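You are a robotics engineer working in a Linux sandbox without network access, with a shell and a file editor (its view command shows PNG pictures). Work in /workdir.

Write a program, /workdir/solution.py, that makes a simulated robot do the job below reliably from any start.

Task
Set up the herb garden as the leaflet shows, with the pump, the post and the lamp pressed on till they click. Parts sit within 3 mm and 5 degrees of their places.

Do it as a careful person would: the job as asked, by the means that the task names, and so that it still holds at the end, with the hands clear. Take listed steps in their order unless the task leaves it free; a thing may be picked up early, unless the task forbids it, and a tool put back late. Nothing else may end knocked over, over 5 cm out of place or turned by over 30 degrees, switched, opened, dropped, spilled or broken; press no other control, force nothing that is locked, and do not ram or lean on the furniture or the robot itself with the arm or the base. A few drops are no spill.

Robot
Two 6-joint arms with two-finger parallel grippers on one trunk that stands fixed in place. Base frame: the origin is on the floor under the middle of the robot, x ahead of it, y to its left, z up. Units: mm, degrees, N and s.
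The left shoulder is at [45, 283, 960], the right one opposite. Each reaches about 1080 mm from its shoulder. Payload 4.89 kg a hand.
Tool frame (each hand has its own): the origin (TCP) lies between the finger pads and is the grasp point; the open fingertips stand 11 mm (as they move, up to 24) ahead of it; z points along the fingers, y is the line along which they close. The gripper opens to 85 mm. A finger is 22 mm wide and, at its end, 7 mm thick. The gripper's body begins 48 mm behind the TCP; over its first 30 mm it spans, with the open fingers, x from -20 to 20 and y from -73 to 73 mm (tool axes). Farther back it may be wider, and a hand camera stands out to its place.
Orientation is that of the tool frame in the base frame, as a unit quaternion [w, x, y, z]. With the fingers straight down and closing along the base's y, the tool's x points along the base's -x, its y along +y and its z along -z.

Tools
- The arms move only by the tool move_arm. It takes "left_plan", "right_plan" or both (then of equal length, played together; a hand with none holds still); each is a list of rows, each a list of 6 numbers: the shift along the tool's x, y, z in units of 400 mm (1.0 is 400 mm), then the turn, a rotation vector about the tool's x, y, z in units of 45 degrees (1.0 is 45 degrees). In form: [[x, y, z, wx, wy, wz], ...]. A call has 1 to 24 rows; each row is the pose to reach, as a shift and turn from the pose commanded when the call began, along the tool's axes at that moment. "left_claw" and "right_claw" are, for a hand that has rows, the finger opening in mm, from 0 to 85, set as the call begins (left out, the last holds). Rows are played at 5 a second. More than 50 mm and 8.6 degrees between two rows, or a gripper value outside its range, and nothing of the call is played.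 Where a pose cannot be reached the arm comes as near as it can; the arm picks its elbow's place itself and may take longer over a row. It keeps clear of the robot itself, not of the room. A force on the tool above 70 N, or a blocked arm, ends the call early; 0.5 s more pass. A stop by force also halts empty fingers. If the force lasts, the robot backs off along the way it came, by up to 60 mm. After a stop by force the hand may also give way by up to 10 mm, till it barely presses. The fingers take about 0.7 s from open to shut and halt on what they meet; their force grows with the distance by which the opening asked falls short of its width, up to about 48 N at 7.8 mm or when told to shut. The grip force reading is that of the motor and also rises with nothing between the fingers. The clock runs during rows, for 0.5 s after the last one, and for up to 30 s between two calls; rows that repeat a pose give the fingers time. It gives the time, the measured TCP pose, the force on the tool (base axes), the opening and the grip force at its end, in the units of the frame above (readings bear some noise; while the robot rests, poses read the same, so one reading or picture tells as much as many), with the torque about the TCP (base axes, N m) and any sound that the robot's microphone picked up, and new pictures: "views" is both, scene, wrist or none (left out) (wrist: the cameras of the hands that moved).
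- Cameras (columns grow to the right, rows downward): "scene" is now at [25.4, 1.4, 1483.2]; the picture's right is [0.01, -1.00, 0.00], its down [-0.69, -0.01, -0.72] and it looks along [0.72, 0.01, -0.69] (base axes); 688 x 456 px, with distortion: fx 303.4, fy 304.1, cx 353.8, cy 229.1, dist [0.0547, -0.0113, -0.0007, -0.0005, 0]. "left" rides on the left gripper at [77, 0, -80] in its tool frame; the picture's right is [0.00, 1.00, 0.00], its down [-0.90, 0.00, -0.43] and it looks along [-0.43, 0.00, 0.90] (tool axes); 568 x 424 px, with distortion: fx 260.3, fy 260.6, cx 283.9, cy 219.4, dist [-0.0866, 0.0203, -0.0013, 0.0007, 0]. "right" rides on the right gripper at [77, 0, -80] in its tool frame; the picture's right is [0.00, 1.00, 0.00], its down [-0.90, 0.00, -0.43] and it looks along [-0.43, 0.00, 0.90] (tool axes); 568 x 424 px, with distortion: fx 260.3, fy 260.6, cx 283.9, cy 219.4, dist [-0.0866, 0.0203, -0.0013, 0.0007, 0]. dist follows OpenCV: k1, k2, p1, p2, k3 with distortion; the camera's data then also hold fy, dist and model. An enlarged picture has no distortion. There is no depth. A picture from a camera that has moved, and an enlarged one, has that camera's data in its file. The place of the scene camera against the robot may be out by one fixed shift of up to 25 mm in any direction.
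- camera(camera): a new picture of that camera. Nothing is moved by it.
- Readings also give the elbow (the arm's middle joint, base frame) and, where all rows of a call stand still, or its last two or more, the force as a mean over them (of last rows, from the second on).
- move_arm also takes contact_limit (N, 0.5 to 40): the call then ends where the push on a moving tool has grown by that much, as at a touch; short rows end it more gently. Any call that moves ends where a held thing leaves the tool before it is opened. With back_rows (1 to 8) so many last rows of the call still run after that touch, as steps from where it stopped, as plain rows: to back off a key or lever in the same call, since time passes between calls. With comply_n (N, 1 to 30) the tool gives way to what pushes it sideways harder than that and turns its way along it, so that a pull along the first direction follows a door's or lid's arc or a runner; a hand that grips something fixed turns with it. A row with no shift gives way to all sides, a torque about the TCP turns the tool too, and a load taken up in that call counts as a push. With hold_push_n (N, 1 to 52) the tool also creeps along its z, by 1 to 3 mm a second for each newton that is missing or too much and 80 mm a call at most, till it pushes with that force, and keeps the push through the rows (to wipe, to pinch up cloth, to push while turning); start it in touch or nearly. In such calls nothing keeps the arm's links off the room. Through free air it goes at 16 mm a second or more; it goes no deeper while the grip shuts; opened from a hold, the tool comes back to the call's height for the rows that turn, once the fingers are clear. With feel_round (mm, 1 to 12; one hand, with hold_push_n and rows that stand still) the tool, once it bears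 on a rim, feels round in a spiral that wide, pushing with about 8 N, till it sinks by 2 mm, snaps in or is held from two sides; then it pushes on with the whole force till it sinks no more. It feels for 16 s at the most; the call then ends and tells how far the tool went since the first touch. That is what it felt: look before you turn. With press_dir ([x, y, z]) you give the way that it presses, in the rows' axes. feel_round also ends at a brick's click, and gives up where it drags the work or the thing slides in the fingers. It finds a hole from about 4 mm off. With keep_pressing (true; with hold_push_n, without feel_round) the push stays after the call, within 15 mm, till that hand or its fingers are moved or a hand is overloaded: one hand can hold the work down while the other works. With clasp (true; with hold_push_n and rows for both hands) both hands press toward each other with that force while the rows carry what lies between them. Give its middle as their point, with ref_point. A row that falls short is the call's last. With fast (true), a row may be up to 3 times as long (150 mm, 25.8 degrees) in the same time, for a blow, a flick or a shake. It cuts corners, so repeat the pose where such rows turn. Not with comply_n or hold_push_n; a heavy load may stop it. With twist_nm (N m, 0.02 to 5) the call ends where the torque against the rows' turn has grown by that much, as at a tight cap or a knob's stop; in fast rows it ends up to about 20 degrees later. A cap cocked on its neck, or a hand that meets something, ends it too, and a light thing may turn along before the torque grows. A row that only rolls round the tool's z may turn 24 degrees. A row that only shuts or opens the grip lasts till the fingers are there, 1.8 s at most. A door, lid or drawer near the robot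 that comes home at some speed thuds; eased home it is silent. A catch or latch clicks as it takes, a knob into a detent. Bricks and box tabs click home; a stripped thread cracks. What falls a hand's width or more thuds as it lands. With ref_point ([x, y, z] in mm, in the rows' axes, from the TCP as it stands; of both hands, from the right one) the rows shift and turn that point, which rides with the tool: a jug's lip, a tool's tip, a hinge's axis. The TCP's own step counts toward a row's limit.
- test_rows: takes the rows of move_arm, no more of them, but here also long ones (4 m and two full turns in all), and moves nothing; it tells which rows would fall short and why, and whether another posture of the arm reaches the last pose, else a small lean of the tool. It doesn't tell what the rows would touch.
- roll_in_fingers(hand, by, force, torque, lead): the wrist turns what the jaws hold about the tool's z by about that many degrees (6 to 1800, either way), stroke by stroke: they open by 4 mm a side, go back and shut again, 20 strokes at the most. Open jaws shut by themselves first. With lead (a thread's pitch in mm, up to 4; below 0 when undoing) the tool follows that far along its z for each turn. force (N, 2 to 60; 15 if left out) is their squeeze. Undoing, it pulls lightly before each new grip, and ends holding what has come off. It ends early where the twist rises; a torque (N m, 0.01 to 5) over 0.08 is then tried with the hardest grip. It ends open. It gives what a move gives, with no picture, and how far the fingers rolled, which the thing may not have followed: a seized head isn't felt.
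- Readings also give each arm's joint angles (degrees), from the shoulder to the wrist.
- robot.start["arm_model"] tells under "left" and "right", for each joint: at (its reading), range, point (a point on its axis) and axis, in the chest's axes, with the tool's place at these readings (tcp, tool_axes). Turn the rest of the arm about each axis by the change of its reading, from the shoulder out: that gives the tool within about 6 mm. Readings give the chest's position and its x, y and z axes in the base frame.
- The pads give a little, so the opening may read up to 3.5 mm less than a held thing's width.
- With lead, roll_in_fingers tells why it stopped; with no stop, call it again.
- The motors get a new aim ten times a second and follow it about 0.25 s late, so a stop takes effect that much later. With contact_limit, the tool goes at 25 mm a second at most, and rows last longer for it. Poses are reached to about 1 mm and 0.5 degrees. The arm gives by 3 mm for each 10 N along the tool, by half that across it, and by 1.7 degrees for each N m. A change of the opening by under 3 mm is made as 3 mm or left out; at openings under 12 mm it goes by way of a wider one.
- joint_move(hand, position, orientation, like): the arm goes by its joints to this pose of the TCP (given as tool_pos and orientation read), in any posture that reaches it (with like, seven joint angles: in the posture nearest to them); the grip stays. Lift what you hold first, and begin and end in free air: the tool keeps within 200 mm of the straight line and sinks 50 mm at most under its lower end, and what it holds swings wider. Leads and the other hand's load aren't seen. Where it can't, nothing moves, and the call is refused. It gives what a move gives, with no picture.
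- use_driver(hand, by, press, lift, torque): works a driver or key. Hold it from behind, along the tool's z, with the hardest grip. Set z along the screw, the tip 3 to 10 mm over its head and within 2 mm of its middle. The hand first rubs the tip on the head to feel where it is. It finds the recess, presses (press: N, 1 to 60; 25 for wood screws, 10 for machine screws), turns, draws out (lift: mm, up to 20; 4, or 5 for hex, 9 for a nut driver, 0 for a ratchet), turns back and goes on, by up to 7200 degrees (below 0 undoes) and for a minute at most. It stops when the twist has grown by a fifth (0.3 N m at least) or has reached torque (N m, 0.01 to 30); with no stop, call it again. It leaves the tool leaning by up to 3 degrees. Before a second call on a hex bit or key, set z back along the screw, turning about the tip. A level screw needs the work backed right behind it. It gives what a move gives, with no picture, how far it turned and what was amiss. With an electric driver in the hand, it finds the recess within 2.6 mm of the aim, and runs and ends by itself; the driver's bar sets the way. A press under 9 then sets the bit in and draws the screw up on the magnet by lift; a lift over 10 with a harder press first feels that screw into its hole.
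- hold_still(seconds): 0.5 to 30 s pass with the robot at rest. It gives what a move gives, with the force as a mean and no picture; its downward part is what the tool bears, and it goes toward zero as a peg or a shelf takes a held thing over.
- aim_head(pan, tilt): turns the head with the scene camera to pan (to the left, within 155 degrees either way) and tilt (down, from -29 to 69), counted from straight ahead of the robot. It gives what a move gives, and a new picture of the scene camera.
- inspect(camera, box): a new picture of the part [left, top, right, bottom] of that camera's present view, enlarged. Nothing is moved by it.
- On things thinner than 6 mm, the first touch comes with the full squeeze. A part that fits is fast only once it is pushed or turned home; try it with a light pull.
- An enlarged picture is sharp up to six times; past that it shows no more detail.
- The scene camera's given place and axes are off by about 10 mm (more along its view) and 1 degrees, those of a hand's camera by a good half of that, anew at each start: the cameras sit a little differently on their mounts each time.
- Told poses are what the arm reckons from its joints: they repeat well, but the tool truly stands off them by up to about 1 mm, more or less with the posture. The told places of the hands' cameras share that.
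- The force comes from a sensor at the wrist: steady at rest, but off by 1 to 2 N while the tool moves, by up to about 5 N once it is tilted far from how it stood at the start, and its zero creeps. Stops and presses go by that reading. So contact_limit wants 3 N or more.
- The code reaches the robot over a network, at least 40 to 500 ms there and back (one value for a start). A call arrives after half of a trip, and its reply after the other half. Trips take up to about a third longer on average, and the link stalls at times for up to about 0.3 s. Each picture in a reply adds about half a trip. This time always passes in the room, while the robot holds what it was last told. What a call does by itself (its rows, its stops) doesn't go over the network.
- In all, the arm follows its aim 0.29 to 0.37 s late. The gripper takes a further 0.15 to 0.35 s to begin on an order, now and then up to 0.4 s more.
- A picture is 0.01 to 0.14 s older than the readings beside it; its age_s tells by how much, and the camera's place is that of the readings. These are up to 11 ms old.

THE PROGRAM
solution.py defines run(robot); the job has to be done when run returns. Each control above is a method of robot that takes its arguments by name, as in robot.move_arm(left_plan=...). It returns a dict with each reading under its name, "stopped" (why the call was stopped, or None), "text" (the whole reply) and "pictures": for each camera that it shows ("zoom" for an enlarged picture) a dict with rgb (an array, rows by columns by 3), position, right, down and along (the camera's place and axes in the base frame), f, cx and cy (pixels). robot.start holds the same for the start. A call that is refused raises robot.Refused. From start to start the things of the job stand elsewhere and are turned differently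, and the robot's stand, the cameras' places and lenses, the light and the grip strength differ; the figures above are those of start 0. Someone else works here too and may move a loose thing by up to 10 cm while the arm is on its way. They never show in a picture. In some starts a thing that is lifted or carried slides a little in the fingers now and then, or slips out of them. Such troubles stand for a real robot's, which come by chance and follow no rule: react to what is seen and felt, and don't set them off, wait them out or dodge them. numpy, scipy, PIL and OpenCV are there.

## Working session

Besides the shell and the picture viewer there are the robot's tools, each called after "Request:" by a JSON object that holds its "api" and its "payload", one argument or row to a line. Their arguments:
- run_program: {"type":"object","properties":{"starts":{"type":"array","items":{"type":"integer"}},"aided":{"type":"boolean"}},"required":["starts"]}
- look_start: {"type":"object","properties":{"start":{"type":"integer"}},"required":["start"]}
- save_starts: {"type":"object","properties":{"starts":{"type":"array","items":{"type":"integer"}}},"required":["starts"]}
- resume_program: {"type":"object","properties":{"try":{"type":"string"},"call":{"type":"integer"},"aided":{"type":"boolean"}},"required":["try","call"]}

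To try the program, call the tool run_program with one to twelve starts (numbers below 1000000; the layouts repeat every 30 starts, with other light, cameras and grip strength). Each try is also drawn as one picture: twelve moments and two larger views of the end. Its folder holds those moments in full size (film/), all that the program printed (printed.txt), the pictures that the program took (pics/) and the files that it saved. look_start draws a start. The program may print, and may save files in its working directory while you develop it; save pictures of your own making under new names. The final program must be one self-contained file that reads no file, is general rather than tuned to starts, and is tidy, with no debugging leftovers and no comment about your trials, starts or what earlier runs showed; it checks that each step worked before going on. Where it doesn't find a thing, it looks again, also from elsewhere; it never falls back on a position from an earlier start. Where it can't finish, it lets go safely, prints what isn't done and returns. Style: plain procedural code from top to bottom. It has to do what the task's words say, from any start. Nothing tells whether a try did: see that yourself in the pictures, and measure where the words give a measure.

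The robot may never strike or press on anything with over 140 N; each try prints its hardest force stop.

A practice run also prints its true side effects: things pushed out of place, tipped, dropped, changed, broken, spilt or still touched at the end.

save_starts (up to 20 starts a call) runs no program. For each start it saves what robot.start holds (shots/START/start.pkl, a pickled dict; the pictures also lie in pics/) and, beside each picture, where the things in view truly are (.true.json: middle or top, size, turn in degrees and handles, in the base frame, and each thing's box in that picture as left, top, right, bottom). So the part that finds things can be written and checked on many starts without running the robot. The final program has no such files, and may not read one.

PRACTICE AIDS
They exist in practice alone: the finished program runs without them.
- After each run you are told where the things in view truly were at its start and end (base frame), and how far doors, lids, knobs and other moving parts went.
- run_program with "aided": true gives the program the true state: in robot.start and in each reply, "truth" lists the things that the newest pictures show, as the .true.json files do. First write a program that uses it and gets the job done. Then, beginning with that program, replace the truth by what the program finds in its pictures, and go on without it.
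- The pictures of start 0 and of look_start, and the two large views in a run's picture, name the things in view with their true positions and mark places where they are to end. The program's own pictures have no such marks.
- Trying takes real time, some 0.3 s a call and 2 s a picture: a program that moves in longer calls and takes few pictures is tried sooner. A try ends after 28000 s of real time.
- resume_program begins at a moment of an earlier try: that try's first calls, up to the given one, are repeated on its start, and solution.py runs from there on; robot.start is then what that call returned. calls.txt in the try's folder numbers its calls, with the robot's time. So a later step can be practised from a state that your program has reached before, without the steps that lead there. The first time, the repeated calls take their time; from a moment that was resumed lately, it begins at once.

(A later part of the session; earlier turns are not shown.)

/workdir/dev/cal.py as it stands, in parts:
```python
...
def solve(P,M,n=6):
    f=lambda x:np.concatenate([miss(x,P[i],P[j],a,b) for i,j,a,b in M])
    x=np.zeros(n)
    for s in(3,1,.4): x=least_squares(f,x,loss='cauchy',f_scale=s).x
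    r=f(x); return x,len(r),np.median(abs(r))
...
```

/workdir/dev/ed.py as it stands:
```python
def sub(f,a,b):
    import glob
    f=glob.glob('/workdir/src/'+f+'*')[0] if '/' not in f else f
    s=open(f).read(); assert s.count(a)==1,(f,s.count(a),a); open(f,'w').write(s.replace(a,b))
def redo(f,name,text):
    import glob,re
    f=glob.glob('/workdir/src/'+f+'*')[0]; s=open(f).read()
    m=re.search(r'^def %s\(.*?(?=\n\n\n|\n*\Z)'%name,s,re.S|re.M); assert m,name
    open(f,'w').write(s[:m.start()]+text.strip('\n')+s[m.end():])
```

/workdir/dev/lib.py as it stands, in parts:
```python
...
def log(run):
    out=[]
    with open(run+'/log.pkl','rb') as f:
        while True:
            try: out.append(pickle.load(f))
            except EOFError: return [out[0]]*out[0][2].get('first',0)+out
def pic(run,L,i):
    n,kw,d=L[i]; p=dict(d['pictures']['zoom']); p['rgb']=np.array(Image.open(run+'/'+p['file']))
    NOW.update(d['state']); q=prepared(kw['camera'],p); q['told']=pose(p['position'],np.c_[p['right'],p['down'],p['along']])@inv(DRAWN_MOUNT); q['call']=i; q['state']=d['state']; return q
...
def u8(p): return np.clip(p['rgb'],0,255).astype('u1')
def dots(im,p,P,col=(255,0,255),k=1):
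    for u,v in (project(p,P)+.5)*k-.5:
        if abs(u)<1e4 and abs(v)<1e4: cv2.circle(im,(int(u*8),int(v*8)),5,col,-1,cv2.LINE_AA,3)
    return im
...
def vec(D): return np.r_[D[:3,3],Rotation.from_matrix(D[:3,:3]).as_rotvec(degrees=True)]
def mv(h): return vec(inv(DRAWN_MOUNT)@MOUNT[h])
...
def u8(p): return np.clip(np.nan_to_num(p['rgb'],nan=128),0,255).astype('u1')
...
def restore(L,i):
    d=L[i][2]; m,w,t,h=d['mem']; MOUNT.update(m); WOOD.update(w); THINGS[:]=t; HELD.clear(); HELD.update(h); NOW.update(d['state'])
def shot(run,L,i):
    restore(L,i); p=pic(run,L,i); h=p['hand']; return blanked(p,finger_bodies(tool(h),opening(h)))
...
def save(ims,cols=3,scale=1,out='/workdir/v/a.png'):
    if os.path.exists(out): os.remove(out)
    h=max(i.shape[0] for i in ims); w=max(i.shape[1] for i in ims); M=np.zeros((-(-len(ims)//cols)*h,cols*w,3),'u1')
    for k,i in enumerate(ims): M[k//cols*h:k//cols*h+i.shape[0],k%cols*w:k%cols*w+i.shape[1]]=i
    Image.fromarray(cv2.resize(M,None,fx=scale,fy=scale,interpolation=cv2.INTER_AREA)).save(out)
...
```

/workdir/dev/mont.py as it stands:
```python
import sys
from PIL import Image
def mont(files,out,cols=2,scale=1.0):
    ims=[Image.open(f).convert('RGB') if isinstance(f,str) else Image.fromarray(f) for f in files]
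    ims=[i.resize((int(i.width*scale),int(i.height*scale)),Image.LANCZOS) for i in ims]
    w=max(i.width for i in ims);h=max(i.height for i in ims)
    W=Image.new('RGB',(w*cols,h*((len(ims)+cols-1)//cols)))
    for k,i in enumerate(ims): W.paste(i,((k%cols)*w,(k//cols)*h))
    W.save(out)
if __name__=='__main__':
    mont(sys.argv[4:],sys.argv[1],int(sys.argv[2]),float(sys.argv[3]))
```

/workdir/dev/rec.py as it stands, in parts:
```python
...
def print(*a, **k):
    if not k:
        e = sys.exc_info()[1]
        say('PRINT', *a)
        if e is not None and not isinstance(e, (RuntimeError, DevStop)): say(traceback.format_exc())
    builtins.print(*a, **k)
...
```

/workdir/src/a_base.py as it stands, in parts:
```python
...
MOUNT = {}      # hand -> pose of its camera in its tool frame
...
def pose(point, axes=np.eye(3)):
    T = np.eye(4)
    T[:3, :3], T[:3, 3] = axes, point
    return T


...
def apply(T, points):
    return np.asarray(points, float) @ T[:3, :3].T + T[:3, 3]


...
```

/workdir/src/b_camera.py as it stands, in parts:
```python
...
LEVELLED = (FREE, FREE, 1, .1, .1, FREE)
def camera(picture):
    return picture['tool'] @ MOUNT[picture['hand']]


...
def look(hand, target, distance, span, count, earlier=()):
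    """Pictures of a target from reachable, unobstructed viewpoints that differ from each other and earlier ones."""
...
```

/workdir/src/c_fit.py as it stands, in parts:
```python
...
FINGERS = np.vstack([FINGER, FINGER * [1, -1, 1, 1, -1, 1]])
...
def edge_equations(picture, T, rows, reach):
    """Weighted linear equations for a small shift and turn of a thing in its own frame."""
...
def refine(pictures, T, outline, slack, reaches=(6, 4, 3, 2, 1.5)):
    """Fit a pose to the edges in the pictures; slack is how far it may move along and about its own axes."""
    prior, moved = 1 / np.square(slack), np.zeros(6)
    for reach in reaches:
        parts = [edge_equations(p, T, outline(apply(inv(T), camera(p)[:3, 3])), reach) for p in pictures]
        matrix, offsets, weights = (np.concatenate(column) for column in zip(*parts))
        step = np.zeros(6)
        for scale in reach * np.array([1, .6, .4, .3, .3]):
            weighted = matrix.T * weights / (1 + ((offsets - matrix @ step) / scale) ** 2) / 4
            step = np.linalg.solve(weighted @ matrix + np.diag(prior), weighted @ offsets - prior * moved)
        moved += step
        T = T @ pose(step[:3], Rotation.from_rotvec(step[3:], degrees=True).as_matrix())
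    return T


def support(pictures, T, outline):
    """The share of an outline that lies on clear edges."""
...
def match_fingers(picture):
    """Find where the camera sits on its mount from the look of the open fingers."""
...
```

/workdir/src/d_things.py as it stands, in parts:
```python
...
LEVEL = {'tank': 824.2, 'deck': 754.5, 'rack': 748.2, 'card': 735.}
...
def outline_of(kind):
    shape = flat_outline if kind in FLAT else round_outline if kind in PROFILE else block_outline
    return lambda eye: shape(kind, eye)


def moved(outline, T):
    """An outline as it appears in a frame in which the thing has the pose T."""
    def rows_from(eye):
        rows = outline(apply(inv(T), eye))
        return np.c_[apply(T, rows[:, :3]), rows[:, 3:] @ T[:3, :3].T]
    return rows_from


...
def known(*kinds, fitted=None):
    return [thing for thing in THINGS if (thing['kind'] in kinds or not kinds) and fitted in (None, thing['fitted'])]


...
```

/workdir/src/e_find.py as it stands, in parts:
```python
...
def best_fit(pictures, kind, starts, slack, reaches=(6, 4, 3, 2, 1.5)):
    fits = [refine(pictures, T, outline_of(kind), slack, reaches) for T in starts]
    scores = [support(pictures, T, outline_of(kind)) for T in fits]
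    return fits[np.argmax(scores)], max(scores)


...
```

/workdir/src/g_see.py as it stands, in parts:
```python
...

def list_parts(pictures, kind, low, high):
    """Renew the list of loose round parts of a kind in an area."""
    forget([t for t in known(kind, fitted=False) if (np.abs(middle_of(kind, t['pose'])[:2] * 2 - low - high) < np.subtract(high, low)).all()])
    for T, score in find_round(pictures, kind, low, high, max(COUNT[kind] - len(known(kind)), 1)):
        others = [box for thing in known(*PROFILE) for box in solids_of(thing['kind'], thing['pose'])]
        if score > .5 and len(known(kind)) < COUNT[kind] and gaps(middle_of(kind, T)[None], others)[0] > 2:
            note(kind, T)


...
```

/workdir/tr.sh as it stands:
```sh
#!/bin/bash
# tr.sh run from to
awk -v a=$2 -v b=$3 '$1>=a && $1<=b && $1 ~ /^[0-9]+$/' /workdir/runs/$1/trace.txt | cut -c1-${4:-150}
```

Request:
{"api": "run_program", "payload": {
  "starts": [63,66,74,76,83,88,36,42]
}}

```text
start 63: the program ran to its end; ended at 968 s after 393 calls; force stops 0; side effects: none; picture: runs/028_start63/film.png
truly, at the start (base frame, mm): garden tank middle [723.0, 79.0, 777.0], turned -175.0 degrees; planting deck middle [689.0, 404.0, 756.0], turned -88.0 degrees; green pod basket middle [799.0, -421.0, 759.0], turned 120.0 degrees; peat plug middle [627.0, -117.0, 762.0], turned 73.0 degrees; pod dome middle [743.0, -123.0, 765.0], turned -176.0 degrees; green pod basket middle [624.0, -268.0, 759.0], turned 65.0 degrees; peat plug middle [628.0, -316.0, 762.0], turned -176.0 degrees; pod dome middle [853.0, -158.0, 765.0], turned -3.0 degrees; green pod basket middle [675.0, -284.0, 764.0], turned -90.0 degrees; peat plug middle [612.0, -209.0, 762.0], turned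 -43.0 degrees; pod dome middle [930.0, -162.0, 747.0], turned 70.0 degrees; yellow pod basket middle [675.0, -176.0, 764.0], turned -90.0 degrees; peat plug middle [730.0, -284.0, 767.0], turned -90.0 degrees; pod dome middle [792.0, -284.0, 765.0], turned -90.0 degrees; yellow pod basket middle [675.0, -338.0, 764.0], turned -90.0 degrees; peat plug middle [730.0, -338.0, 767.0], turned -90.0 degrees
truly, at the end (base frame, mm): garden tank middle [722.0, 77.0, 777.0], turned -176.0 degrees; planting deck middle [720.0, 91.0, 831.0], turned -176.0 degrees; green pod basket middle [723.0, 68.0, 810.0], turned 139.0 degrees; peat plug middle [676.0, 114.0, 817.0], turned 90.0 degrees; pod dome middle [807.0, 75.0, 846.0], turned -158.0 degrees; green pod basket middle [807.0, 74.0, 810.0], turned 92.0 degrees; peat plug middle [808.0, 74.0, 817.0], turned -139.0 degrees; pod dome middle [762.0, 119.0, 846.0], turned 16.0 degrees; green pod basket middle [638.0, 61.0, 810.0], turned -58.0 degrees; peat plug middle [723.0, 68.0, 817.0], turned -8.0 degrees; pod dome middle [722.0, 69.0, 846.0], turned 126.0 degrees; yellow pod basket middle [761.0, 120.0, 810.0], turned -164.0 degrees; peat plug middle [762.0, 120.0, 817.0], turned -57.0 degrees; pod dome middle [638.0, 62.0, 846.0], turned -56.0 degrees; yellow pod basket middle [676.0, 114.0, 810.0], turned -56.0 degrees; peat plug middle [638.0, 62.0, 817.0], turned -56.0 degrees
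The herb garden is set up.
cpu 61

start 66: the program ran to its end; ended at 1036 s after 418 calls; force stops 0; side effects: none; picture: runs/028_start66/film.png
truly, at the start (base frame, mm): garden tank middle [769.0, 29.0, 777.0], turned -82.0 degrees; planting deck middle [692.0, 395.0, 756.0], turned -92.0 degrees; green pod basket middle [611.0, -204.0, 743.0], turned 67.0 degrees; peat plug middle [730.0, -172.0, 767.0], turned -90.0 degrees; pod dome middle [830.0, -155.0, 765.0], turned -90.0 degrees; green pod basket middle [675.0, -280.0, 764.0], turned -90.0 degrees; peat plug middle [604.0, -235.0, 762.0], turned -69.0 degrees; pod dome middle [609.0, -295.0, 747.0], turned 115.0 degrees; green pod basket middle [675.0, -334.0, 764.0], turned -90.0 degrees; peat plug middle [932.0, -222.0, 762.0], turned 44.0 degrees; pod dome middle [741.0, -246.0, 765.0], turned 77.0 degrees; yellow pod basket middle [675.0, -226.0, 764.0], turned -90.0 degrees; peat plug middle [606.0, -364.0, 762.0], turned -120.0 degrees; pod dome middle [792.0, -334.0, 765.0], turned -90.0 degrees; yellow pod basket middle [706.0, -438.0, 759.0], turned -145.0 degrees; peat plug middle [625.0, -423.0, 762.0], turned -90.0 degrees
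truly, at the end (base frame, mm): garden tank middle [772.0, 27.0, 777.0], turned -82.0 degrees; planting deck middle [758.0, 26.0, 831.0], turned -82.0 degrees; green pod basket middle [795.0, -55.0, 810.0], turned -102.0 degrees; peat plug middle [728.0, 63.0, 817.0], turned -65.0 degrees; pod dome middle [783.0, 29.0, 846.0], turned -81.0 degrees; green pod basket middle [783.0, 29.0, 810.0], turned -82.0 degrees; peat plug middle [739.0, -20.0, 817.0], turned -67.0 degrees; pod dome middle [770.0, 114.0, 846.0], turned 79.0 degrees; green pod basket middle [770.0, 114.0, 810.0], turned -111.0 degrees; peat plug middle [783.0, 29.0, 817.0], turned 70.0 degrees; pod dome middle [796.0, -54.0, 846.0], turned 74.0 degrees; yellow pod basket middle [740.0, -20.0, 810.0], turned -81.0 degrees; peat plug middle [796.0, -55.0, 817.0], turned -97.0 degrees; pod dome middle [739.0, -20.0, 846.0], turned -67.0 degrees; yellow pod basket middle [727.0, 63.0, 810.0], turned -107.0 degrees; peat plug middle [770.0, 114.0, 817.0], turned -52.0 degrees
Trying again, as the pump has slipped out of the left hand
The herb garden is set up.
cpu 74

start 74: the program ran to its end; ended at 1415 s after 571 calls; force stops 0; side effects: none; picture: runs/028_start74/film.png
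truly, at the start (base frame, mm): garden tank middle [812.0, 54.0, 777.0], turned -177.0 degrees; planting deck middle [742.0, 306.0, 756.0], turned -84.0 degrees; green pod basket middle [677.0, -140.0, 759.0], turned 67.0 degrees; peat plug middle [780.0, -172.0, 767.0], turned -90.0 degrees; pod dome middle [842.0, -172.0, 765.0], turned -90.0 degrees; green pod basket middle [725.0, -280.0, 764.0], turned -90.0 degrees; peat plug middle [665.0, -283.0, 762.0], turned 53.0 degrees; pod dome middle [842.0, -226.0, 765.0], turned -90.0 degrees; green pod basket middle [725.0, -334.0, 764.0], turned -90.0 degrees; peat plug middle [780.0, -280.0, 767.0], turned -90.0 degrees; pod dome middle [842.0, -280.0, 765.0], turned -90.0 degrees; yellow pod basket middle [670.0, -201.0, 759.0], turned 136.0 degrees; peat plug middle [965.0, -243.0, 762.0], turned 108.0 degrees; pod dome middle [667.0, -346.0, 747.0], turned 101.0 degrees; yellow pod basket middle [711.0, -434.0, 759.0], turned 82.0 degrees; peat plug middle [780.0, -388.0, 767.0], turned -90.0 degrees
truly, at the end (base frame, mm): garden tank middle [819.0, 35.0, 777.0], turned -176.0 degrees; planting deck middle [818.0, 49.0, 831.0], turned -176.0 degrees; green pod basket middle [904.0, 31.0, 810.0], turned -49.0 degrees; peat plug middle [859.0, 78.0, 817.0], turned 49.0 degrees; pod dome middle [819.0, 25.0, 846.0], turned -71.0 degrees; green pod basket middle [820.0, 25.0, 810.0], turned -73.0 degrees; peat plug middle [904.0, 30.0, 817.0], turned 67.0 degrees; pod dome middle [736.0, 21.0, 846.0], turned -71.0 degrees; green pod basket middle [735.0, 20.0, 810.0], turned -56.0 degrees; peat plug middle [735.0, 20.0, 817.0], turned -67.0 degrees; pod dome middle [858.0, 77.0, 846.0], turned -71.0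 degrees; yellow pod basket middle [858.0, 77.0, 810.0], turned 153.0 degrees; peat plug middle [775.0, 71.0, 817.0], turned 123.0 degrees; pod dome middle [904.0, 31.0, 846.0], turned 1.0 degrees; yellow pod basket middle [775.0, 72.0, 810.0], turned 131.0 degrees; peat plug middle [820.0, 25.0, 817.0], turned -59.0 degrees
Trying again, as no loose dome is to be seen
Trying again, as no loose dome is to be seen
dev stop
cpu 90

start 76: the program ran to its end; ended at 949 s after 382 calls; force stops 0; side effects: none; picture: runs/028_start76/film.png
truly, at the start (base frame, mm): garden tank middle [896.0, 85.0, 777.0], turned -23.0 degrees; planting deck middle [760.0, 419.0, 756.0], turned -81.0 degrees; green pod basket middle [680.0, -102.0, 759.0], turned 143.0 degrees; peat plug middle [780.0, -122.0, 767.0], turned -90.0 degrees; pod dome middle [842.0, -122.0, 765.0], turned -90.0 degrees; green pod basket middle [725.0, -230.0, 764.0], turned -90.0 degrees; peat plug middle [780.0, -176.0, 767.0], turned -90.0 degrees; pod dome middle [842.0, -176.0, 765.0], turned -90.0 degrees; green pod basket middle [660.0, -241.0, 759.0], turned 63.0 degrees; peat plug middle [780.0, -230.0, 767.0], turned -90.0 degrees; pod dome middle [918.0, -176.0, 765.0], turned -161.0 degrees; yellow pod basket middle [725.0, -176.0, 764.0], turned -90.0 degrees; peat plug middle [650.0, -291.0, 762.0], turned 44.0 degrees; pod dome middle [842.0, -284.0, 765.0], turned -90.0 degrees; yellow pod basket middle [678.0, -345.0, 759.0], turned -55.0 degrees; peat plug middle [810.0, -388.0, 762.0], turned 177.0 degrees
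truly, at the end (base frame, mm): garden tank middle [830.0, 50.0, 777.0], turned 5.0 degrees; planting deck middle [831.0, 36.0, 831.0], turned 5.0 degrees; green pod basket middle [829.0, 59.0, 810.0], turned -166.0 degrees; peat plug middle [914.0, 68.0, 817.0], turned 127.0 degrees; pod dome middle [829.0, 59.0, 846.0], turned 172.0 degrees; green pod basket middle [745.0, 52.0, 810.0], turned -69.0 degrees; peat plug middle [877.0, 15.0, 817.0], turned 142.0 degrees; pod dome middle [745.0, 52.0, 846.0], turned -71.0 degrees; green pod basket middle [914.0, 67.0, 810.0], turned -59.0 degrees; peat plug middle [790.0, 6.0, 817.0], turned -69.0 degrees; pod dome middle [877.0, 15.0, 846.0], turned -158.0 degrees; yellow pod basket middle [877.0, 14.0, 810.0], turned -85.0 degrees; peat plug middle [829.0, 60.0, 817.0], turned -54.0 degrees; pod dome middle [913.0, 66.0, 846.0], turned -38.0 degrees; yellow pod basket middle [791.0, 7.0, 810.0], turned -34.0 degrees; peat plug middle [745.0, 52.0, 817.0], turned -147.0 degrees
Trying again, as the dome has slipped out of the right hand
The herb garden is set up.
cpu 58

start 83: the program ran to its end; ended at 921 s after 381 calls; force stops 0; side effects: none; picture: runs/028_start83/film.png
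truly, at the start (base frame, mm): garden tank middle [803.0, 122.0, 777.0], turned 179.0 degrees; planting deck middle [726.0, 434.0, 756.0], turned -91.0 degrees; green pod basket middle [725.0, -122.0, 764.0], turned -90.0 degrees; peat plug middle [779.0, -81.0, 762.0], turned -118.0 degrees; pod dome middle [887.0, -2.0, 747.0], turned -163.0 degrees; green pod basket middle [725.0, -230.0, 764.0], turned -90.0 degrees; peat plug middle [1002.0, -194.0, 762.0], turned -91.0 degrees; pod dome middle [842.0, -176.0, 765.0], turned -90.0 degrees; green pod basket middle [725.0, -284.0, 764.0], turned -90.0 degrees; peat plug middle [670.0, -150.0, 762.0], turned 69.0 degrees; pod dome middle [655.0, -252.0, 747.0], turned -37.0 degrees; yellow pod basket middle [725.0, -176.0, 764.0], turned -90.0 degrees; peat plug middle [780.0, -284.0, 767.0], turned -90.0 degrees; pod dome middle [942.0, -184.0, 765.0], turned -8.0 degrees; yellow pod basket middle [697.0, -389.0, 759.0], turned 40.0 degrees; peat plug middle [676.0, -331.0, 762.0], turned -12.0 degrees
truly, at the end (base frame, mm): garden tank middle [799.0, 121.0, 777.0], turned 179.0 degrees; planting deck middle [799.0, 134.0, 831.0], turned 179.0 degrees; green pod basket middle [885.0, 110.0, 810.0], turned 121.0 degrees; peat plug middle [842.0, 160.0, 817.0], turned -108.0 degrees; pod dome middle [757.0, 160.0, 846.0], turned 149.0 degrees; green pod basket middle [799.0, 111.0, 810.0], turned 133.0 degrees; peat plug middle [757.0, 161.0, 817.0], turned -62.0 degrees; pod dome middle [799.0, 112.0, 846.0], turned 164.0 degrees; green pod basket middle [714.0, 112.0, 810.0], turned -58.0 degrees; peat plug middle [714.0, 112.0, 817.0], turned 81.0 degrees; pod dome middle [885.0, 111.0, 846.0], turned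 -158.0 degrees; yellow pod basket middle [843.0, 159.0, 810.0], turned 132.0 degrees; peat plug middle [885.0, 109.0, 817.0], turned 149.0 degrees; pod dome middle [842.0, 159.0, 846.0], turned 5.0 degrees; yellow pod basket middle [757.0, 161.0, 810.0], turned 88.0 degrees; peat plug middle [799.0, 111.0, 817.0], turned 14.0 degrees
The herb garden is set up.
cpu 63

start 88: the program ran to its end; ended at 1099 s after 399 calls; force stops 0; side effects: none; picture: runs/028_start88/film.png
truly, at the start (base frame, mm): garden tank middle [810.0, -23.0, 777.0], turned -102.0 degrees; planting deck middle [768.0, 323.0, 756.0], turned -80.0 degrees; green pod basket middle [725.0, -222.0, 764.0], turned -90.0 degrees; peat plug middle [780.0, -222.0, 767.0], turned -90.0 degrees; pod dome middle [842.0, -222.0, 765.0], turned -90.0 degrees; green pod basket middle [671.0, -394.0, 759.0], turned 167.0 degrees; peat plug middle [780.0, -276.0, 767.0], turned -90.0 degrees; pod dome middle [842.0, -276.0, 765.0], turned -90.0 degrees; green pod basket middle [725.0, -384.0, 764.0], turned -90.0 degrees; peat plug middle [663.0, -318.0, 762.0], turned -146.0 degrees; pod dome middle [842.0, -330.0, 765.0], turned -90.0 degrees; yellow pod basket middle [667.0, -261.0, 759.0], turned -173.0 degrees; peat plug middle [780.0, -384.0, 767.0], turned -90.0 degrees; pod dome middle [842.0, -384.0, 765.0], turned -90.0 degrees; yellow pod basket middle [769.0, -487.0, 759.0], turned 140.0 degrees; peat plug middle [780.0, -438.0, 767.0], turned -90.0 degrees
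truly, at the end (base frame, mm): garden tank middle [815.0, -22.0, 777.0], turned -102.0 degrees; planting deck middle [801.0, -19.0, 831.0], turned -102.0 degrees; green pod basket middle [807.0, -108.0, 810.0], turned -87.0 degrees; peat plug middle [807.0, -108.0, 817.0], turned -87.0 degrees; pod dome middle [843.0, 58.0, 846.0], turned -72.0 degrees; green pod basket middle [843.0, 58.0, 810.0], turned -162.0 degrees; peat plug middle [825.0, -25.0, 817.0], turned -72.0 degrees; pod dome middle [825.0, -25.0, 846.0], turned -72.0 degrees; green pod basket middle [825.0, -25.0, 810.0], turned -55.0 degrees; peat plug middle [844.0, 58.0, 817.0], turned -106.0 degrees; pod dome middle [784.0, 28.0, 846.0], turned -57.0 degrees; yellow pod basket middle [784.0, 27.0, 810.0], turned -158.0 degrees; peat plug middle [784.0, 27.0, 817.0], turned -57.0 degrees; pod dome middle [806.0, -108.0, 846.0], turned -73.0 degrees; yellow pod basket middle [767.0, -56.0, 810.0], turned 170.0 degrees; peat plug middle [767.0, -56.0, 817.0], turned -57.0 degrees
The herb garden is set up.
cpu 69

start 36: the program ran to its end; ended at 1033 s after 395 calls; force stops 0; side effects: none; picture: runs/028_start36/film.png
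truly, at the start (base frame, mm): garden tank middle [769.0, 29.0, 777.0], turned -82.0 degrees; planting deck middle [692.0, 396.0, 756.0], turned -92.0 degrees; green pod basket middle [611.0, -204.0, 743.0], turned 67.0 degrees; peat plug middle [730.0, -172.0, 767.0], turned -90.0 degrees; pod dome middle [830.0, -155.0, 765.0], turned -90.0 degrees; green pod basket middle [675.0, -280.0, 764.0], turned -90.0 degrees; peat plug middle [604.0, -235.0, 762.0], turned -69.0 degrees; pod dome middle [609.0, -295.0, 747.0], turned 115.0 degrees; green pod basket middle [675.0, -334.0, 764.0], turned -90.0 degrees; peat plug middle [932.0, -221.0, 762.0], turned 44.0 degrees; pod dome middle [741.0, -246.0, 765.0], turned 77.0 degrees; yellow pod basket middle [675.0, -226.0, 764.0], turned -90.0 degrees; peat plug middle [607.0, -363.0, 762.0], turned -120.0 degrees; pod dome middle [792.0, -334.0, 765.0], turned -90.0 degrees; yellow pod basket middle [706.0, -438.0, 759.0], turned -145.0 degrees; peat plug middle [626.0, -423.0, 762.0], turned -90.0 degrees
truly, at the end (base frame, mm): garden tank middle [769.0, 27.0, 777.0], turned -81.0 degrees; planting deck middle [755.0, 25.0, 831.0], turned -81.0 degrees; green pod basket middle [792.0, -56.0, 810.0], turned -103.0 degrees; peat plug middle [723.0, 63.0, 817.0], turned -66.0 degrees; pod dome middle [778.0, 28.0, 846.0], turned -82.0 degrees; green pod basket middle [778.0, 28.0, 810.0], turned -83.0 degrees; peat plug middle [792.0, -56.0, 817.0], turned -73.0 degrees; pod dome middle [767.0, 113.0, 846.0], turned 139.0 degrees; green pod basket middle [767.0, 113.0, 810.0], turned -109.0 degrees; peat plug middle [779.0, 29.0, 818.0], turned 70.0 degrees; pod dome middle [791.0, -55.0, 846.0], turned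 85.0 degrees; yellow pod basket middle [723.0, 63.0, 810.0], turned -66.0 degrees; peat plug middle [735.0, -21.0, 817.0], turned -99.0 degrees; pod dome middle [735.0, -21.0, 846.0], turned -66.0 degrees; yellow pod basket middle [735.0, -21.0, 810.0], turned -106.0 degrees; peat plug middle [766.0, 113.0, 817.0], turned -52.0 degrees
Trying again, as the plug has slipped out of the right hand
The herb garden is set up.
cpu 67

start 42: the program ran to its end; ended at 1321 s after 485 calls; force stops 0; side effects: none; picture: runs/028_start42/film.png
truly, at the start (base frame, mm): garden tank middle [815.0, 73.0, 777.0], turned 8.0 degrees; planting deck middle [739.0, 432.0, 756.0], turned -84.0 degrees; green pod basket middle [725.0, -122.0, 764.0], turned -90.0 degrees; peat plug middle [941.0, -388.0, 762.0], turned 138.0 degrees; pod dome middle [842.0, -122.0, 765.0], turned -90.0 degrees; green pod basket middle [653.0, -211.0, 759.0], turned 174.0 degrees; peat plug middle [975.0, -192.0, 762.0], turned 4.0 degrees; pod dome middle [842.0, -176.0, 765.0], turned -90.0 degrees; green pod basket middle [725.0, -284.0, 764.0], turned -90.0 degrees; peat plug middle [661.0, -305.0, 762.0], turned 146.0 degrees; pod dome middle [842.0, -230.0, 765.0], turned -90.0 degrees; yellow pod basket middle [657.0, -156.0, 759.0], turned 173.0 degrees; peat plug middle [780.0, -284.0, 767.0], turned -90.0 degrees; pod dome middle [842.0, -284.0, 765.0], turned -90.0 degrees; yellow pod basket middle [682.0, -362.0, 759.0], turned 98.0 degrees; peat plug middle [780.0, -338.0, 767.0], turned -90.0 degrees
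truly, at the end (base frame, mm): garden tank middle [811.0, 69.0, 777.0], turned 8.0 degrees; planting deck middle [813.0, 56.0, 831.0], turned 8.0 degrees; green pod basket middle [895.0, 90.0, 810.0], turned 124.0 degrees; peat plug middle [810.0, 79.0, 817.0], turned 171.0 degrees; pod dome middle [774.0, 24.0, 846.0], turned -82.0 degrees; green pod basket middle [725.0, 68.0, 810.0], turned -163.0 degrees; peat plug middle [858.0, 35.0, 817.0], turned 28.0 degrees; pod dome middle [726.0, 68.0, 846.0], turned -67.0 degrees; green pod basket middle [810.0, 79.0, 810.0], turned -173.0 degrees; peat plug middle [725.0, 68.0, 817.0], turned 168.0 degrees; pod dome middle [809.0, 79.0, 846.0], turned -67.0 degrees; yellow pod basket middle [774.0, 23.0, 810.0], turned -179.0 degrees; peat plug middle [895.0, 89.0, 817.0], turned 141.0 degrees; pod dome middle [894.0, 90.0, 846.0], turned -68.0 degrees; yellow pod basket middle [858.0, 35.0, 810.0], turned 2.0 degrees; peat plug middle [774.0, 24.0, 817.0], turned -67.0 degrees
Trying again, as the dome does not go into its place
The herb garden is set up.
cpu 76
```

View /workdir/runs/028_start63/film.png

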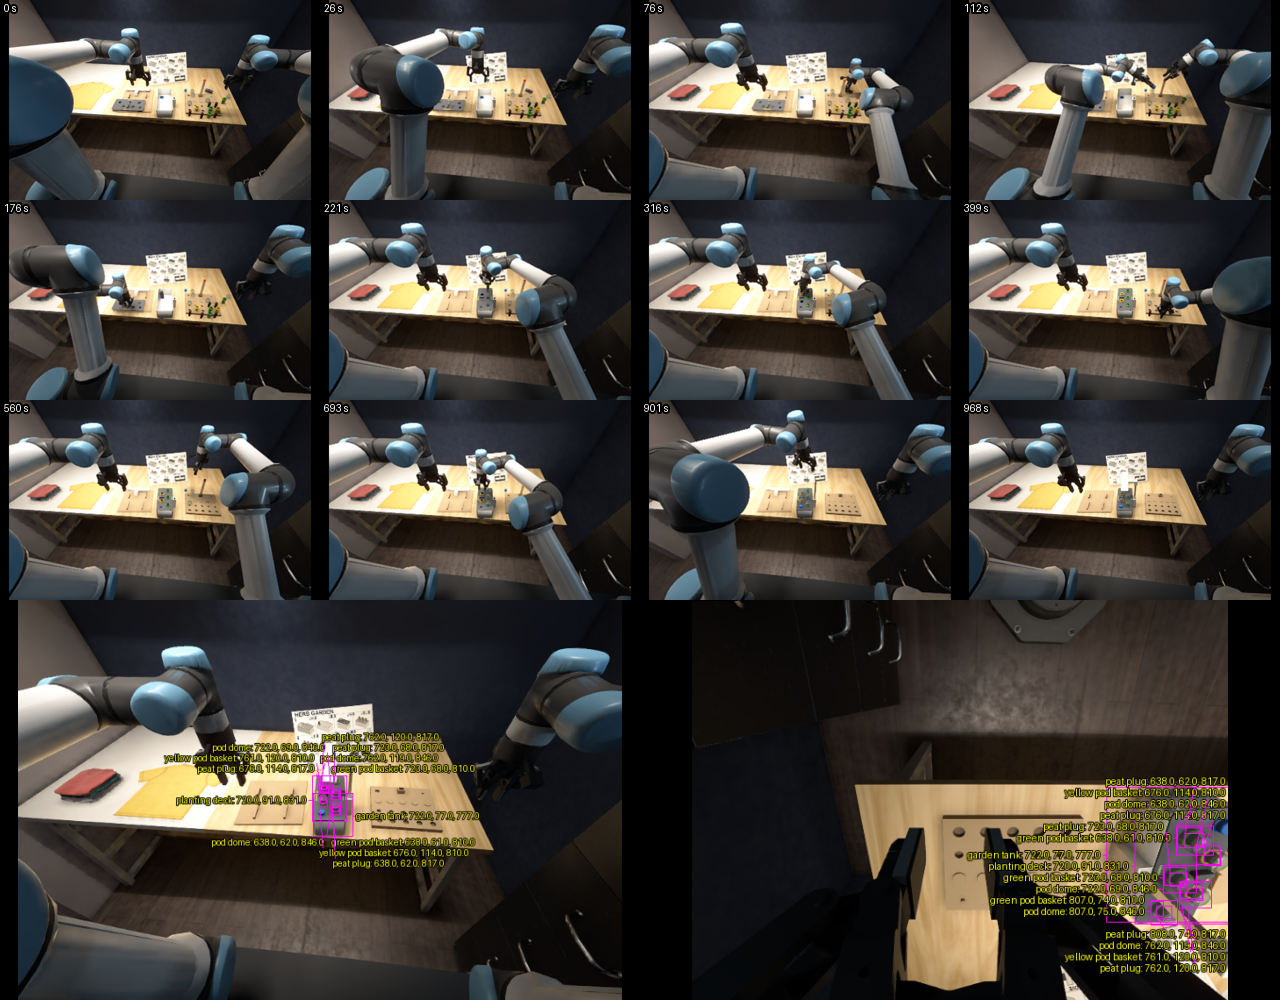

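```bash
cd /workdir && cat > st.sh <<'E'
#!/bin/bash
# st.sh runglob : stop heights of every lowering, per run
for r in /workdir/runs/$1; do echo -n "${r##*/}: "; awk '/ fit /{k=$4} /=lower/{t=$9; sub(/>/,"",t); sub(/t/,"",t); if(k!="green"&&k!="yellow"&&k!="plug"|| $4>(k=="plug"?12:4.5)) printf "%s%.1f/%.0f ", substr(k,1,2), $4, 180-t} /  set_down/{printf "SD "} / search /{printf "S "} /=pick False/{printf "P! "} /=sits None/{printf "sits! "} /=tamp False/{printf "tamp! "} /slipped/{printf "SLIP "}' $r/trace.txt; echo; done
E
chmod +x st.sh; ./st.sh '028*'; grep -n " fit dome" runs/028_start74/trace.txt; grep "list_parts" runs/028_start74/trace.txt | head -6 | cut -c1-220
```

```text
028_start36: pu7.5/0 de1.2/0 SLIP S do-0.3/0 do0.2/1 do-0.6/0 do0.3/0 do-0.5/0 ca-0.6/0 po2.1/23 la2.9/12 
028_start42: SD P! S pu8.2/0 de8.4/1 SD do-0.9/0 do-1.2/12 do-0.7/24 do-1.1/0 SD do16.5/12 do15.8/12 do14.9/12 do14.7/11 do14.0/12 do14.1/12 do14.2/12 do14.1/12 do14.4/12 do13.7/12 do13.5/12 do13.9/12 do13.9/12 do13.9/12 do13.4/12 SD P! S do-0.1/12 SD ca-0.1/24 po33.4/24 po-0.2/24 la0.8/12 
028_start63: pu7.3/0 de0.8/0 P! S do-0.7/12 do-1.1/0 P! S do-0.6/0 do-0.7/0 P! S SD do-0.9/0 ca9.5/12 po1.7/1 la18.0/13 
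028_start66: SLIP S SD pu8.0/0 de5.7/0 do-0.7/1 do0.3/1 P! S do-0.2/0 do-0.2/0 do-0.6/0 ca-1.8/0 po1.5/24 la2.5/12 
028_start74: SD pu8.4/24 de1.9/0 P! S P! S P! S P! S P! S P! S P! S pl14.5/24 do-2.0/25 P! S P! S do-0.7/0 P! S P! S do-0.9/0 P! S P! S do-1.0/12 S P! S P! S P! S S S 
028_start76: pu7.5/0 de5.5/1 P! S do-0.1/0 do-1.4/12 do-1.1/24 do-0.9/0 SLIP S do-0.3/12 ca10.0/24 po1.7/23 la18.2/0 
028_start83: pu7.8/0 de2.2/0 do-2.0/24 do-1.7/12 do-1.3/12 SD do-0.8/24 do-0.8/12 ca9.3/24 po0.1/12 la1.2/0 
028_start88: SD P! S pu7.6/0 de6.1/0 do-0.6/12 P! S P! S do0.7/0 do0.0/0 do-0.6/0 SD do-0.8/0 ca7.6/24 po2.0/24 la6.4/24 
298:306  819 fit dome [-85 24]
313:317  847 fit dome [0 24]
344:347  916 fit dome [85 24]
376:385 1001 fit dome [-42.50 -26]
407:416 1071 fit dome [42.50 -26]
 25   44 =list_parts None [pump<999.9 -349.1 749.1 y179.9 t70.4>]
 25   44 =list_parts None [cap<1008.0 -133.4 730.3 y0.0 t0.0>]
 25   44 =list_parts None [green<727.0 -278.7 748.5 y0.0 t0.1> green<727.0 -331.9 747.6 y0.0 t0.1> green<681.1 -139.8 730.2 y0.0 t0.2>]
 25   44 =list_parts None [yellow<714.4 -430.5 736.0 y0.0 t0.1> yellow<674.2 -200.7 729.9 y-0.0 t0.1>]
 25   44 =list_parts None [plug<668.6 -283.1 729.8 y-0.0 t0.3> plug<781.3 -279.6 748.4 y-0.0 t0.3> plug<780.9 -383.7 748.0 y0.0 t0.1> plug<971.6 -241.8 729.9 y0.0 t0.2>]
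 25   44 =list_parts None [dome<846.7 -225.3 748.5 y0.0 t0.0> dome<846.8 -171.3 748.5 y-0.0 t0.0> dome<846.9 -279.2 748.6 y-0.0 t0.1> dome<671.8 -345.5 730.2 y-0.0 t0.1>]
```

```bash
cd /workdir && ./tr.sh 028_start74 0 25 140 | head -8; grep -h "=fit_loose False" runs/028_*/trace.txt | cut -c1-100 | wc -l; for r in runs/028_*; do grep -h "=fit_loose False" $r/trace.txt | awk -v r=${r##*start} '{print r,$1,$5,$6,$7,$9,$10,$11}'; done | paste - -; ./tr.sh 028_start74 416 600 130 | head -40
```

```text
  4    4 =match_fingers 0.90 
 17   29 =match_fingers 0.98 
 25   44 =find_large True tank [<814.9 69.5 825.7 y-177.0 t0.0> 0.54]
 25   44 =find_large True rack [<824.3 -279.6 749.4 y-89.9 t0.0> 0.45]
 25   44 =find_large True card [<815.8 313.0 736.5 y5.9 t0.0> 0.83]
 25   44 =find_large True deck [<741.2 305.7 754.6 y-84.1 t0.1> 0.88]
 25   44 =find_large True lamp [<964.9 367.4 760.4 y-20.6 t8.2> 0.80]
 25   44 =list_parts None [pump<999.9 -349.1 749.1 y179.9 t70.4>]
22
42 45 pump<934.4 -313.0 765.2 t90.0> s0.58 b0.68	42 368 dome<865.0 -140.0 748.2 t0.0> s0.17 b0.17
63 222 dome<854.3 -159.4 748.7 t0.1> s0.45 b0.52	74 115 green<727.0 -278.7 748.5 t0.1> s0.31 b0.45
74 123 green<727.0 -279.4 748.8 t0.1> s0.36 b0.48	74 131 green<726.4 -280.3 748.3 t0.0> s0.35 b0.47
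74 152 green<726.4 -331.8 749.3 t0.2> s0.29 b0.44	74 171 yellow<714.4 -430.5 736.0 t0.1> s0.24 b0.38
74 220 plug<781.3 -279.6 748.4 t0.3> s0.40 b0.47	74 275 plug<971.6 -241.8 729.9 t0.2> s0.12 b0.10
74 319 dome<846.7 -225.3 748.5 t0.0> s0.29 b0.33	74 329 dome<841.7 -173.4 783.2 t179.9> s0.29 b0.38
74 363 dome<858.2 -226.6 769.9 t92.7> s0.31 b0.48	74 387 dome<843.4 -283.5 749.7 t0.0> s0.31 b0.53
74 398 dome<842.8 -285.0 782.9 t180.0> s0.21 b0.44	74 445 dome<897.5 -546.5 750.3 t90.1> s0.23 b0.38
74 474 dome<897.6 -531.1 765.6 t180.0> s0.31 b0.47	74 505 dome<897.0 -546.0 751.0 t89.2> s0.22 b0.38
76 133 green<655.7 -240.0 729.8 t0.2> s0.32 b0.34	88 45 pump<888.0 -400.6 765.2 t90.0> s0.12 b0.06
88 261 dome<841.5 -277.0 748.7 t0.1> s0.37 b0.41	88 271 dome<842.0 -275.9 748.7 t0.0> s0.43 b0.44
416 1071  =sits <858.8 78.1 829.6 y-176.2 t0.1> s0.48 [-0.   0.  -0.3  0.   0.   0. ]
416 1071 =fit True 
416 1071 fit dome [42.50 -26]
416 1071  search right dome [ 835. -280.]
416 1071   seen_near right dome [ 835. -280.]
423 1087    =list_parts None []
423 1087   =seen_near False 
423 1087   seen_near right dome [818.1  49.3 824.2]
429 1101    =list_parts None []
429 1101   =seen_near False 
440 1125   =list_parts None [dome<897.5 -546.5 750.3 y-111.1 t90.1>]
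440 1125  =choose [right dome<897.5 -546.5 750.3 y-111.1 t90.1>] 
440 1125  pick right dome<897.5 -546.5 750.3 y-111.1 t90.1> <774.0 72.4 829.5 y-176.2 t0.1>
445 1138   =fit_loose False dome<897.5 -546.5 750.3 y-111.1 t90.1> s0.23 b0.38
445 1138  =pick False 
445 1138  search right dome [ 895.6 -529.1  750.3]
445 1138   seen_near right dome [ 895.6 -529.1  750.3]
451 1152    =list_parts None []
451 1152   =seen_near False 
451 1152   seen_near right dome [818.1  49.3 824.2]
458 1168    =list_parts None []
458 1168   =seen_near False 
468 1189   =list_parts None [dome<897.6 -531.1 765.6 y180.0 t180.0>]
468 1189  =choose [right dome<897.6 -531.1 765.6 y180.0 t180.0>] 
468 1189  pick right dome<897.6 -531.1 765.6 y180.0 t180.0> <774.0 72.4 829.5 y-176.2 t0.1>
474 1204   =fit_loose False dome<897.6 -531.1 765.6 y180.0 t180.0> s0.31 b0.47
474 1204  =pick False 
474 1204  search right dome [ 897.5 -531.1  748.1]
474 1204   seen_near right dome [ 897.5 -531.1  748.1]
481 1219    =list_parts None []
481 1219   =seen_near False 
481 1219   seen_near right dome [818.1  49.3 824.2]
489 1237    =list_parts None []
489 1237   =seen_near False 
500 1258   =list_parts None [dome<897.0 -546.0 751.0 y90.1 t89.2>]
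500 1258  =choose [right dome<897.0 -546.0 751.0 y90.1 t89.2>] 
500 1258  pick right dome<897.0 -546.0 751.0 y90.1 t89.2> <774.0 72.4 829.5 y-176.2 t0.1>
505 1272   =fit_loose False dome<897.0 -546.0 751.0 y90.1 t89.2> s0.22 b0.38
505 1272  =pick False 
505 1272  search right dome [ 895.7 -528.6  751.3]
```

```bash
cd /workdir && cat > dev/c2.py <<'E'
exec(open('/workdir/dev/lib.py').read())
ims=[]
for run in sys.argv[1:]:
    run='/workdir/runs/'+run; L=log(run); p=pic(run,L,3); print(run[-11:],'%.2f'%match_fingers(p),mv('right'),p['f'],p['rgb'].shape)
    im=u8(p); im=(255*(im/255.)**.5).astype('u1'); im=cv2.resize(im,None,fx=2,fy=2,interpolation=cv2.INTER_CUBIC)
    ims.append(dots(im,p,apply(p['tool'],FINGERS[:,:3]),k=2))
save(ims,1,.9)
E
python3 dev/c2.py 028_start74; grep -h match_fingers runs/02[678]_*/trace.txt | awk '{printf "%s ",$4}'; python3 - <<'E'
exec(open('/workdir/dev/lib.py').read())
for r in ('027_start74','028_start74'):
    L=log('/workdir/runs/'+r); restore(L,30); print(r,mv('right'),mv('left'))
E
```

```text
028_start74 0.90 [-8.54 -7.16 -3.96 -0.3   0.37  0.15] 350.1 (421, 568, 3)
0.96 0.98 0.96 0.99 0.97 0.99 0.93 0.99 0.94 0.93 0.97 1.00 0.98 1.00 0.91 0.97 0.98 0.98 0.96 0.98 0.90 0.98 0.96 0.99 0.91 0.95 0.94 1.00 0.95 1.00 0.90 0.98 0.98 0.98 0.96 0.97 0.90 0.98 027_start74 [-8.6  -7.11 -3.97 -0.28  0.39  0.14] [  0.14  -0.62 -14.62   0.11   0.56  -0.25]
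028_start74 [-8.54 -7.16 -3.96 -0.3   0.37  0.15] [  0.15  -0.62 -14.62   0.1    0.56  -0.23]
```

View /workdir/v/a.png

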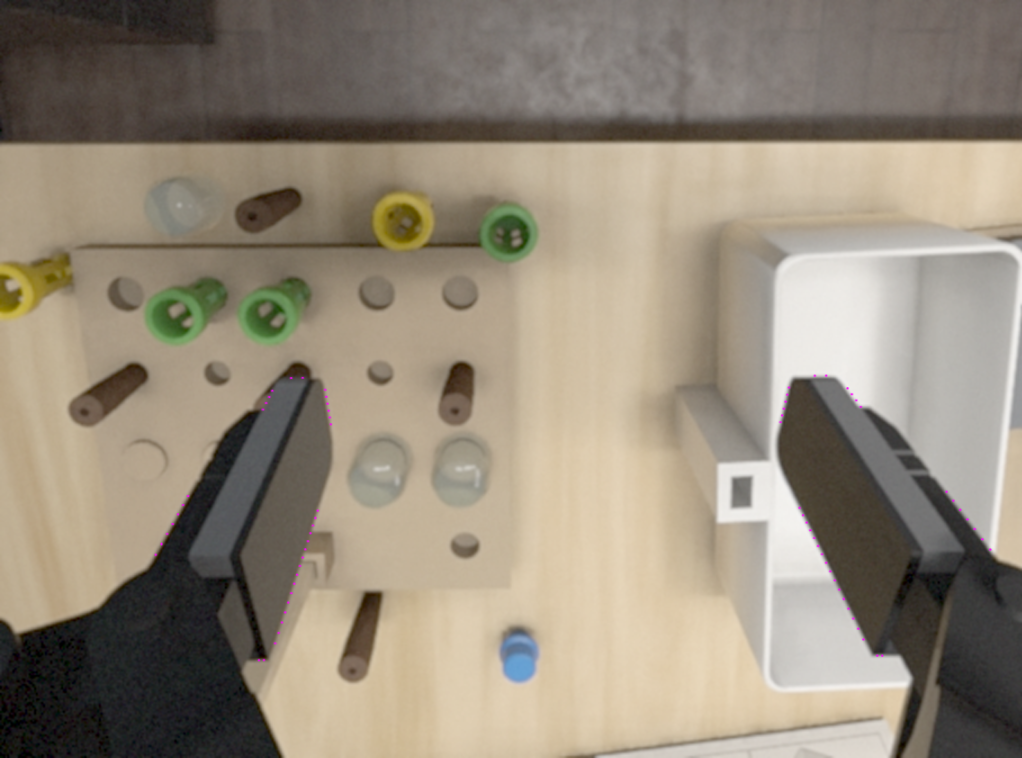

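```bash
cd /workdir && python3 - <<'E'
exec(open('/workdir/dev/ed.py').read())
redo('c','refine','''
def robust_step(matrix, offsets, weights, slack, moved, reach):
    """Solve edge equations, with less and less regard for the edges that do not agree."""
    prior, step = 1 / np.square(slack), 0 * moved
    for scale in reach * np.array([1, .6, .4, .3, .3]):
        weighted = matrix.T * weights / (1 + ((offsets - matrix @ step) / scale) ** 2) / 4
        step = np.linalg.solve(weighted @ matrix + np.diag(prior), weighted @ offsets - prior * moved)
    return step


def motion(step):
    return pose(step[:3], Rotation.from_rotvec(step[3:], degrees=True).as_matrix())


def refine(pictures, T, outline, slack, reaches=(6, 4, 3, 2, 1.5)):
    """Fit a pose to the edges in the pictures; slack is how far it may move along and about its own axes."""
    total = np.zeros(6)
    for reach in reaches:
        parts = [edge_equations(p, T, outline(apply(inv(T), camera(p)[:3, 3])), reach) for p in pictures]
        step = robust_step(*(np.concatenate(column) for column in zip(*parts)), slack, total, reach)
        total += step
        T = T @ motion(step)
    return T
''')
sub('c',"slack, moved, reach):","slack, so_far, reach):")
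sub('c',"0 * moved\n","0 * so_far\n")
sub('c',"prior * moved)","prior * so_far)")
sub('g','''def list_parts(''','''def adjust_camera(pictures, things):
    """Refine a camera's place on its hand, together with some flat things, till all pictures agree on them."""
    hand, slack = pictures[0]['hand'], np.r_[[.4] * 3 + [1.] * 3, np.tile(LEVELLED, len(things))]
    total = 0 * slack
    for reach in (6, 5, 4, 3, 2, 1.5):
        parts = []
        for p in pictures:
            for k, thing in enumerate(things):
                T, outline = thing['pose'], outline_of(thing['kind'])
                own, offsets, weights = edge_equations(p, T, outline(apply(inv(T), camera(p)[:3, 3])), reach)
                shared = edge_equations(p, p['tool'], moved(outline, inv(p['tool']) @ T)(MOUNT[hand][:3, 3]), reach)[0]
                parts.append((np.c_[shared, np.kron(np.eye(len(things))[k], own)], offsets, WEIGHT * weights))
        step = robust_step(*(np.concatenate(column) for column in zip(*parts)), slack, total, reach)
        total += step
        MOUNT[hand] = inv(motion(step[:6])) @ MOUNT[hand]
        for thing, own in zip(things, step[6:].reshape(-1, 6)):
            thing['pose'] = thing['pose'] @ motion(own)


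def list_parts(''')
E
cat > dev/c3.py <<'E'
exec(open('/workdir/dev/lib.py').read())
import re
def survey_pics(run,L):
    ii=[i for i in range(26) if L[i][0]=='inspect']; P=[shot(run,L,i) for i in ii]
    return [p for p in P if p['hand']=='right'],[p for p in P if p['hand']=='left']
def later(run,L,h):
    # independent check: close views of the garden in the rest of the run, refitted in pairs from look()
    out=[]; ii=[i for i in range(26,min(len(L),130)) if L[i][0]=='inspect' and L[i][1]['camera']==h]
    return ii
for WEIGHT in (.3,):
  for run in sys.argv[1:]:
    run='/workdir/runs/'+run; L=log(run); R,Lf=survey_pics(run,L); restore(L,26)
    s=run[-7:]
    for h,P,kinds in (('right',R,('rack','tank')),('left',Lf,('deck','card','tank'))):
        th=[known(k)[0] for k in kinds]; M0=MOUNT[h].copy()
        before=[best_fit(P,t['kind'],[t['pose']],LEVELLED)[1] for t in th]
        adjust_camera(P,th); after=[support(P,t['pose'],outline_of(t['kind'])) for t in th]
        s+=' | %s %s->%s d%s z%s'%(h[0],np.round(before,2),np.round(after,2),vec(M0@inv(MOUNT[h])).round(1),np.round([t['pose'][2,3]-LEVEL[t['kind']] for t in th],1))
    print(re.sub(r' +',' ',s).replace('0.','.'),flush=True)
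E
export OMP_NUM_THREADS=1; python3 dev/c3.py 028_start{36,42,63,66,74,76,83,88} 027_start{64,70} 026_start{34,40}
```

```text
Traceback (most recent call last):
  File "/workdir/dev/c3.py", line 15, in <module>
    th=[known(k)[0] for k in kinds]; M0=MOUNT[h].copy()
        ~~~~~~~~^^^
IndexError: list index out of range
```

```bash
cd /workdir && sed -i 's/R,Lf=survey_pics(run,L); restore(L,26)/R,Lf=survey_pics(run,L); restore(L,min(i for i in range(60) if len(L[i][2]["mem"][2])>8))/; s/ii=\[i for i in range(26) if L\[i\]\[0\]==.inspect.\]/ii=[i for i in range(40) if L[i][0]=="inspect" and len(L[i][2]["mem"][2])<8]/' dev/c3.py && export OMP_NUM_THREADS=1; python3 dev/c3.py 028_start{36,42,63,66,74,76,83,88} 027_start{64,70} 026_start{34,40}
```

```text
start36 | r [.7 .7]->[.72 .74] d[-. -. -.1 -. -. -.2] z[-.2 -.5] | l [.91 .78 .8 ]->[.96 .76 .84] d[ .1 . -.1 .1 -. .1] z[-. 1.5 -.2]
start42 | r [.66 .63]->[.73 .69] d[ .1 -.1 -.2 . .2 -.2] z[ . -1.6] | l [.73 .72 .73]->[.85 .78 .77] d[ . .1 -.3 -. .3 . ] z[-2.2 -.9 -1.4]
start63 | r [.69 .78]->[.74 .79] d[-. -. . .1 -.1 -. ] z[.9 .1] | l [.86 .64 .8 ]->[.93 .65 .8 ] d[ .1 . -.3 . .1 -.1] z[-.3 .9 .4]
start66 | r [.72 .77]->[.78 .79] d[-. -. -.1 -. -.2 -. ] z[1.8 1. ] | l [.96 .79 .83]->[.97 .79 .84] d[ . -.1 -. . -. . ] z[.5 1.8 .5]
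start74 | r [.47 .6 ]->[.68 .71] d[ . -.1 -.1 -. -.7 -.1] z[1.2 1.6] | l [.83 .81 .72]->[.89 .77 .77] d[ . -. -.2 . .1 .2] z[.7 1.7 1. ]
start76 | r [.74 .69]->[.75 .72] d[ . . -.2 -. . -. ] z[ .5 -1.1] | l [.72 .74 .75]->[.94 .81 .81] d[ .2 .1 -.3 -.3 .1 -.3] z[-.4 1.3 -.2]
start83 | r [.75 .76]->[.78 .81] d[ .1 -.1 -.2 -.1 .1 -.2] z[ .1 -.4] | l [.83 .73 .79]->[.88 .74 .81] d[ .1 .1 -.2 -.1 -.1 -.1] z[ .5 1.3 -. ]
start88 | r [.63 .74]->[.65 .78] d[ . . -.1 .1 . -.1] z[.6 . ] | l [.87 .77 .81]->[.93 .8 .84] d[ .1 . -.2 . .2 . ] z[-.4 1.4 . ]
start64 | r [.7 .73]->[.74 .83] d[ .1 -.1 -.5 .1 .2 . ] z[-.3 -.4] | l [.83 .75 .81]->[.92 .82 .82] d[ .1 -. -.2 -.2 .1 -. ] z[-.6 1.6 -.4]
start70 | r [.69 .63]->[.76 .61] d[ . . -.1 . .2 -.1] z[ .4 -.7] | l [.9 .71 .79]->[.94 .76 .81] d[ .1 . -.3 -.1 .1 -. ] z[-.3 1. .1]
start34 | r [.78 .8 ]->[.79 .8 ] d[ . -.1 -.2 . . . ] z[.8 1.4] | l [.87 .84 .86]->[.93 .86 .87] d[ .1 -.1 -.1 .1 -.1 .1] z[1.3 3. 1. ]
start40 | r [.72 .68]->[.75 .68] d[ . -. -. .1 -.1 . ] z[ .9 -.2] | l [.94 .7 .79]->[.95 .72 .8 ] d[ . -. -.2 -. . -. ] z[-.1 1.5 . ]
```

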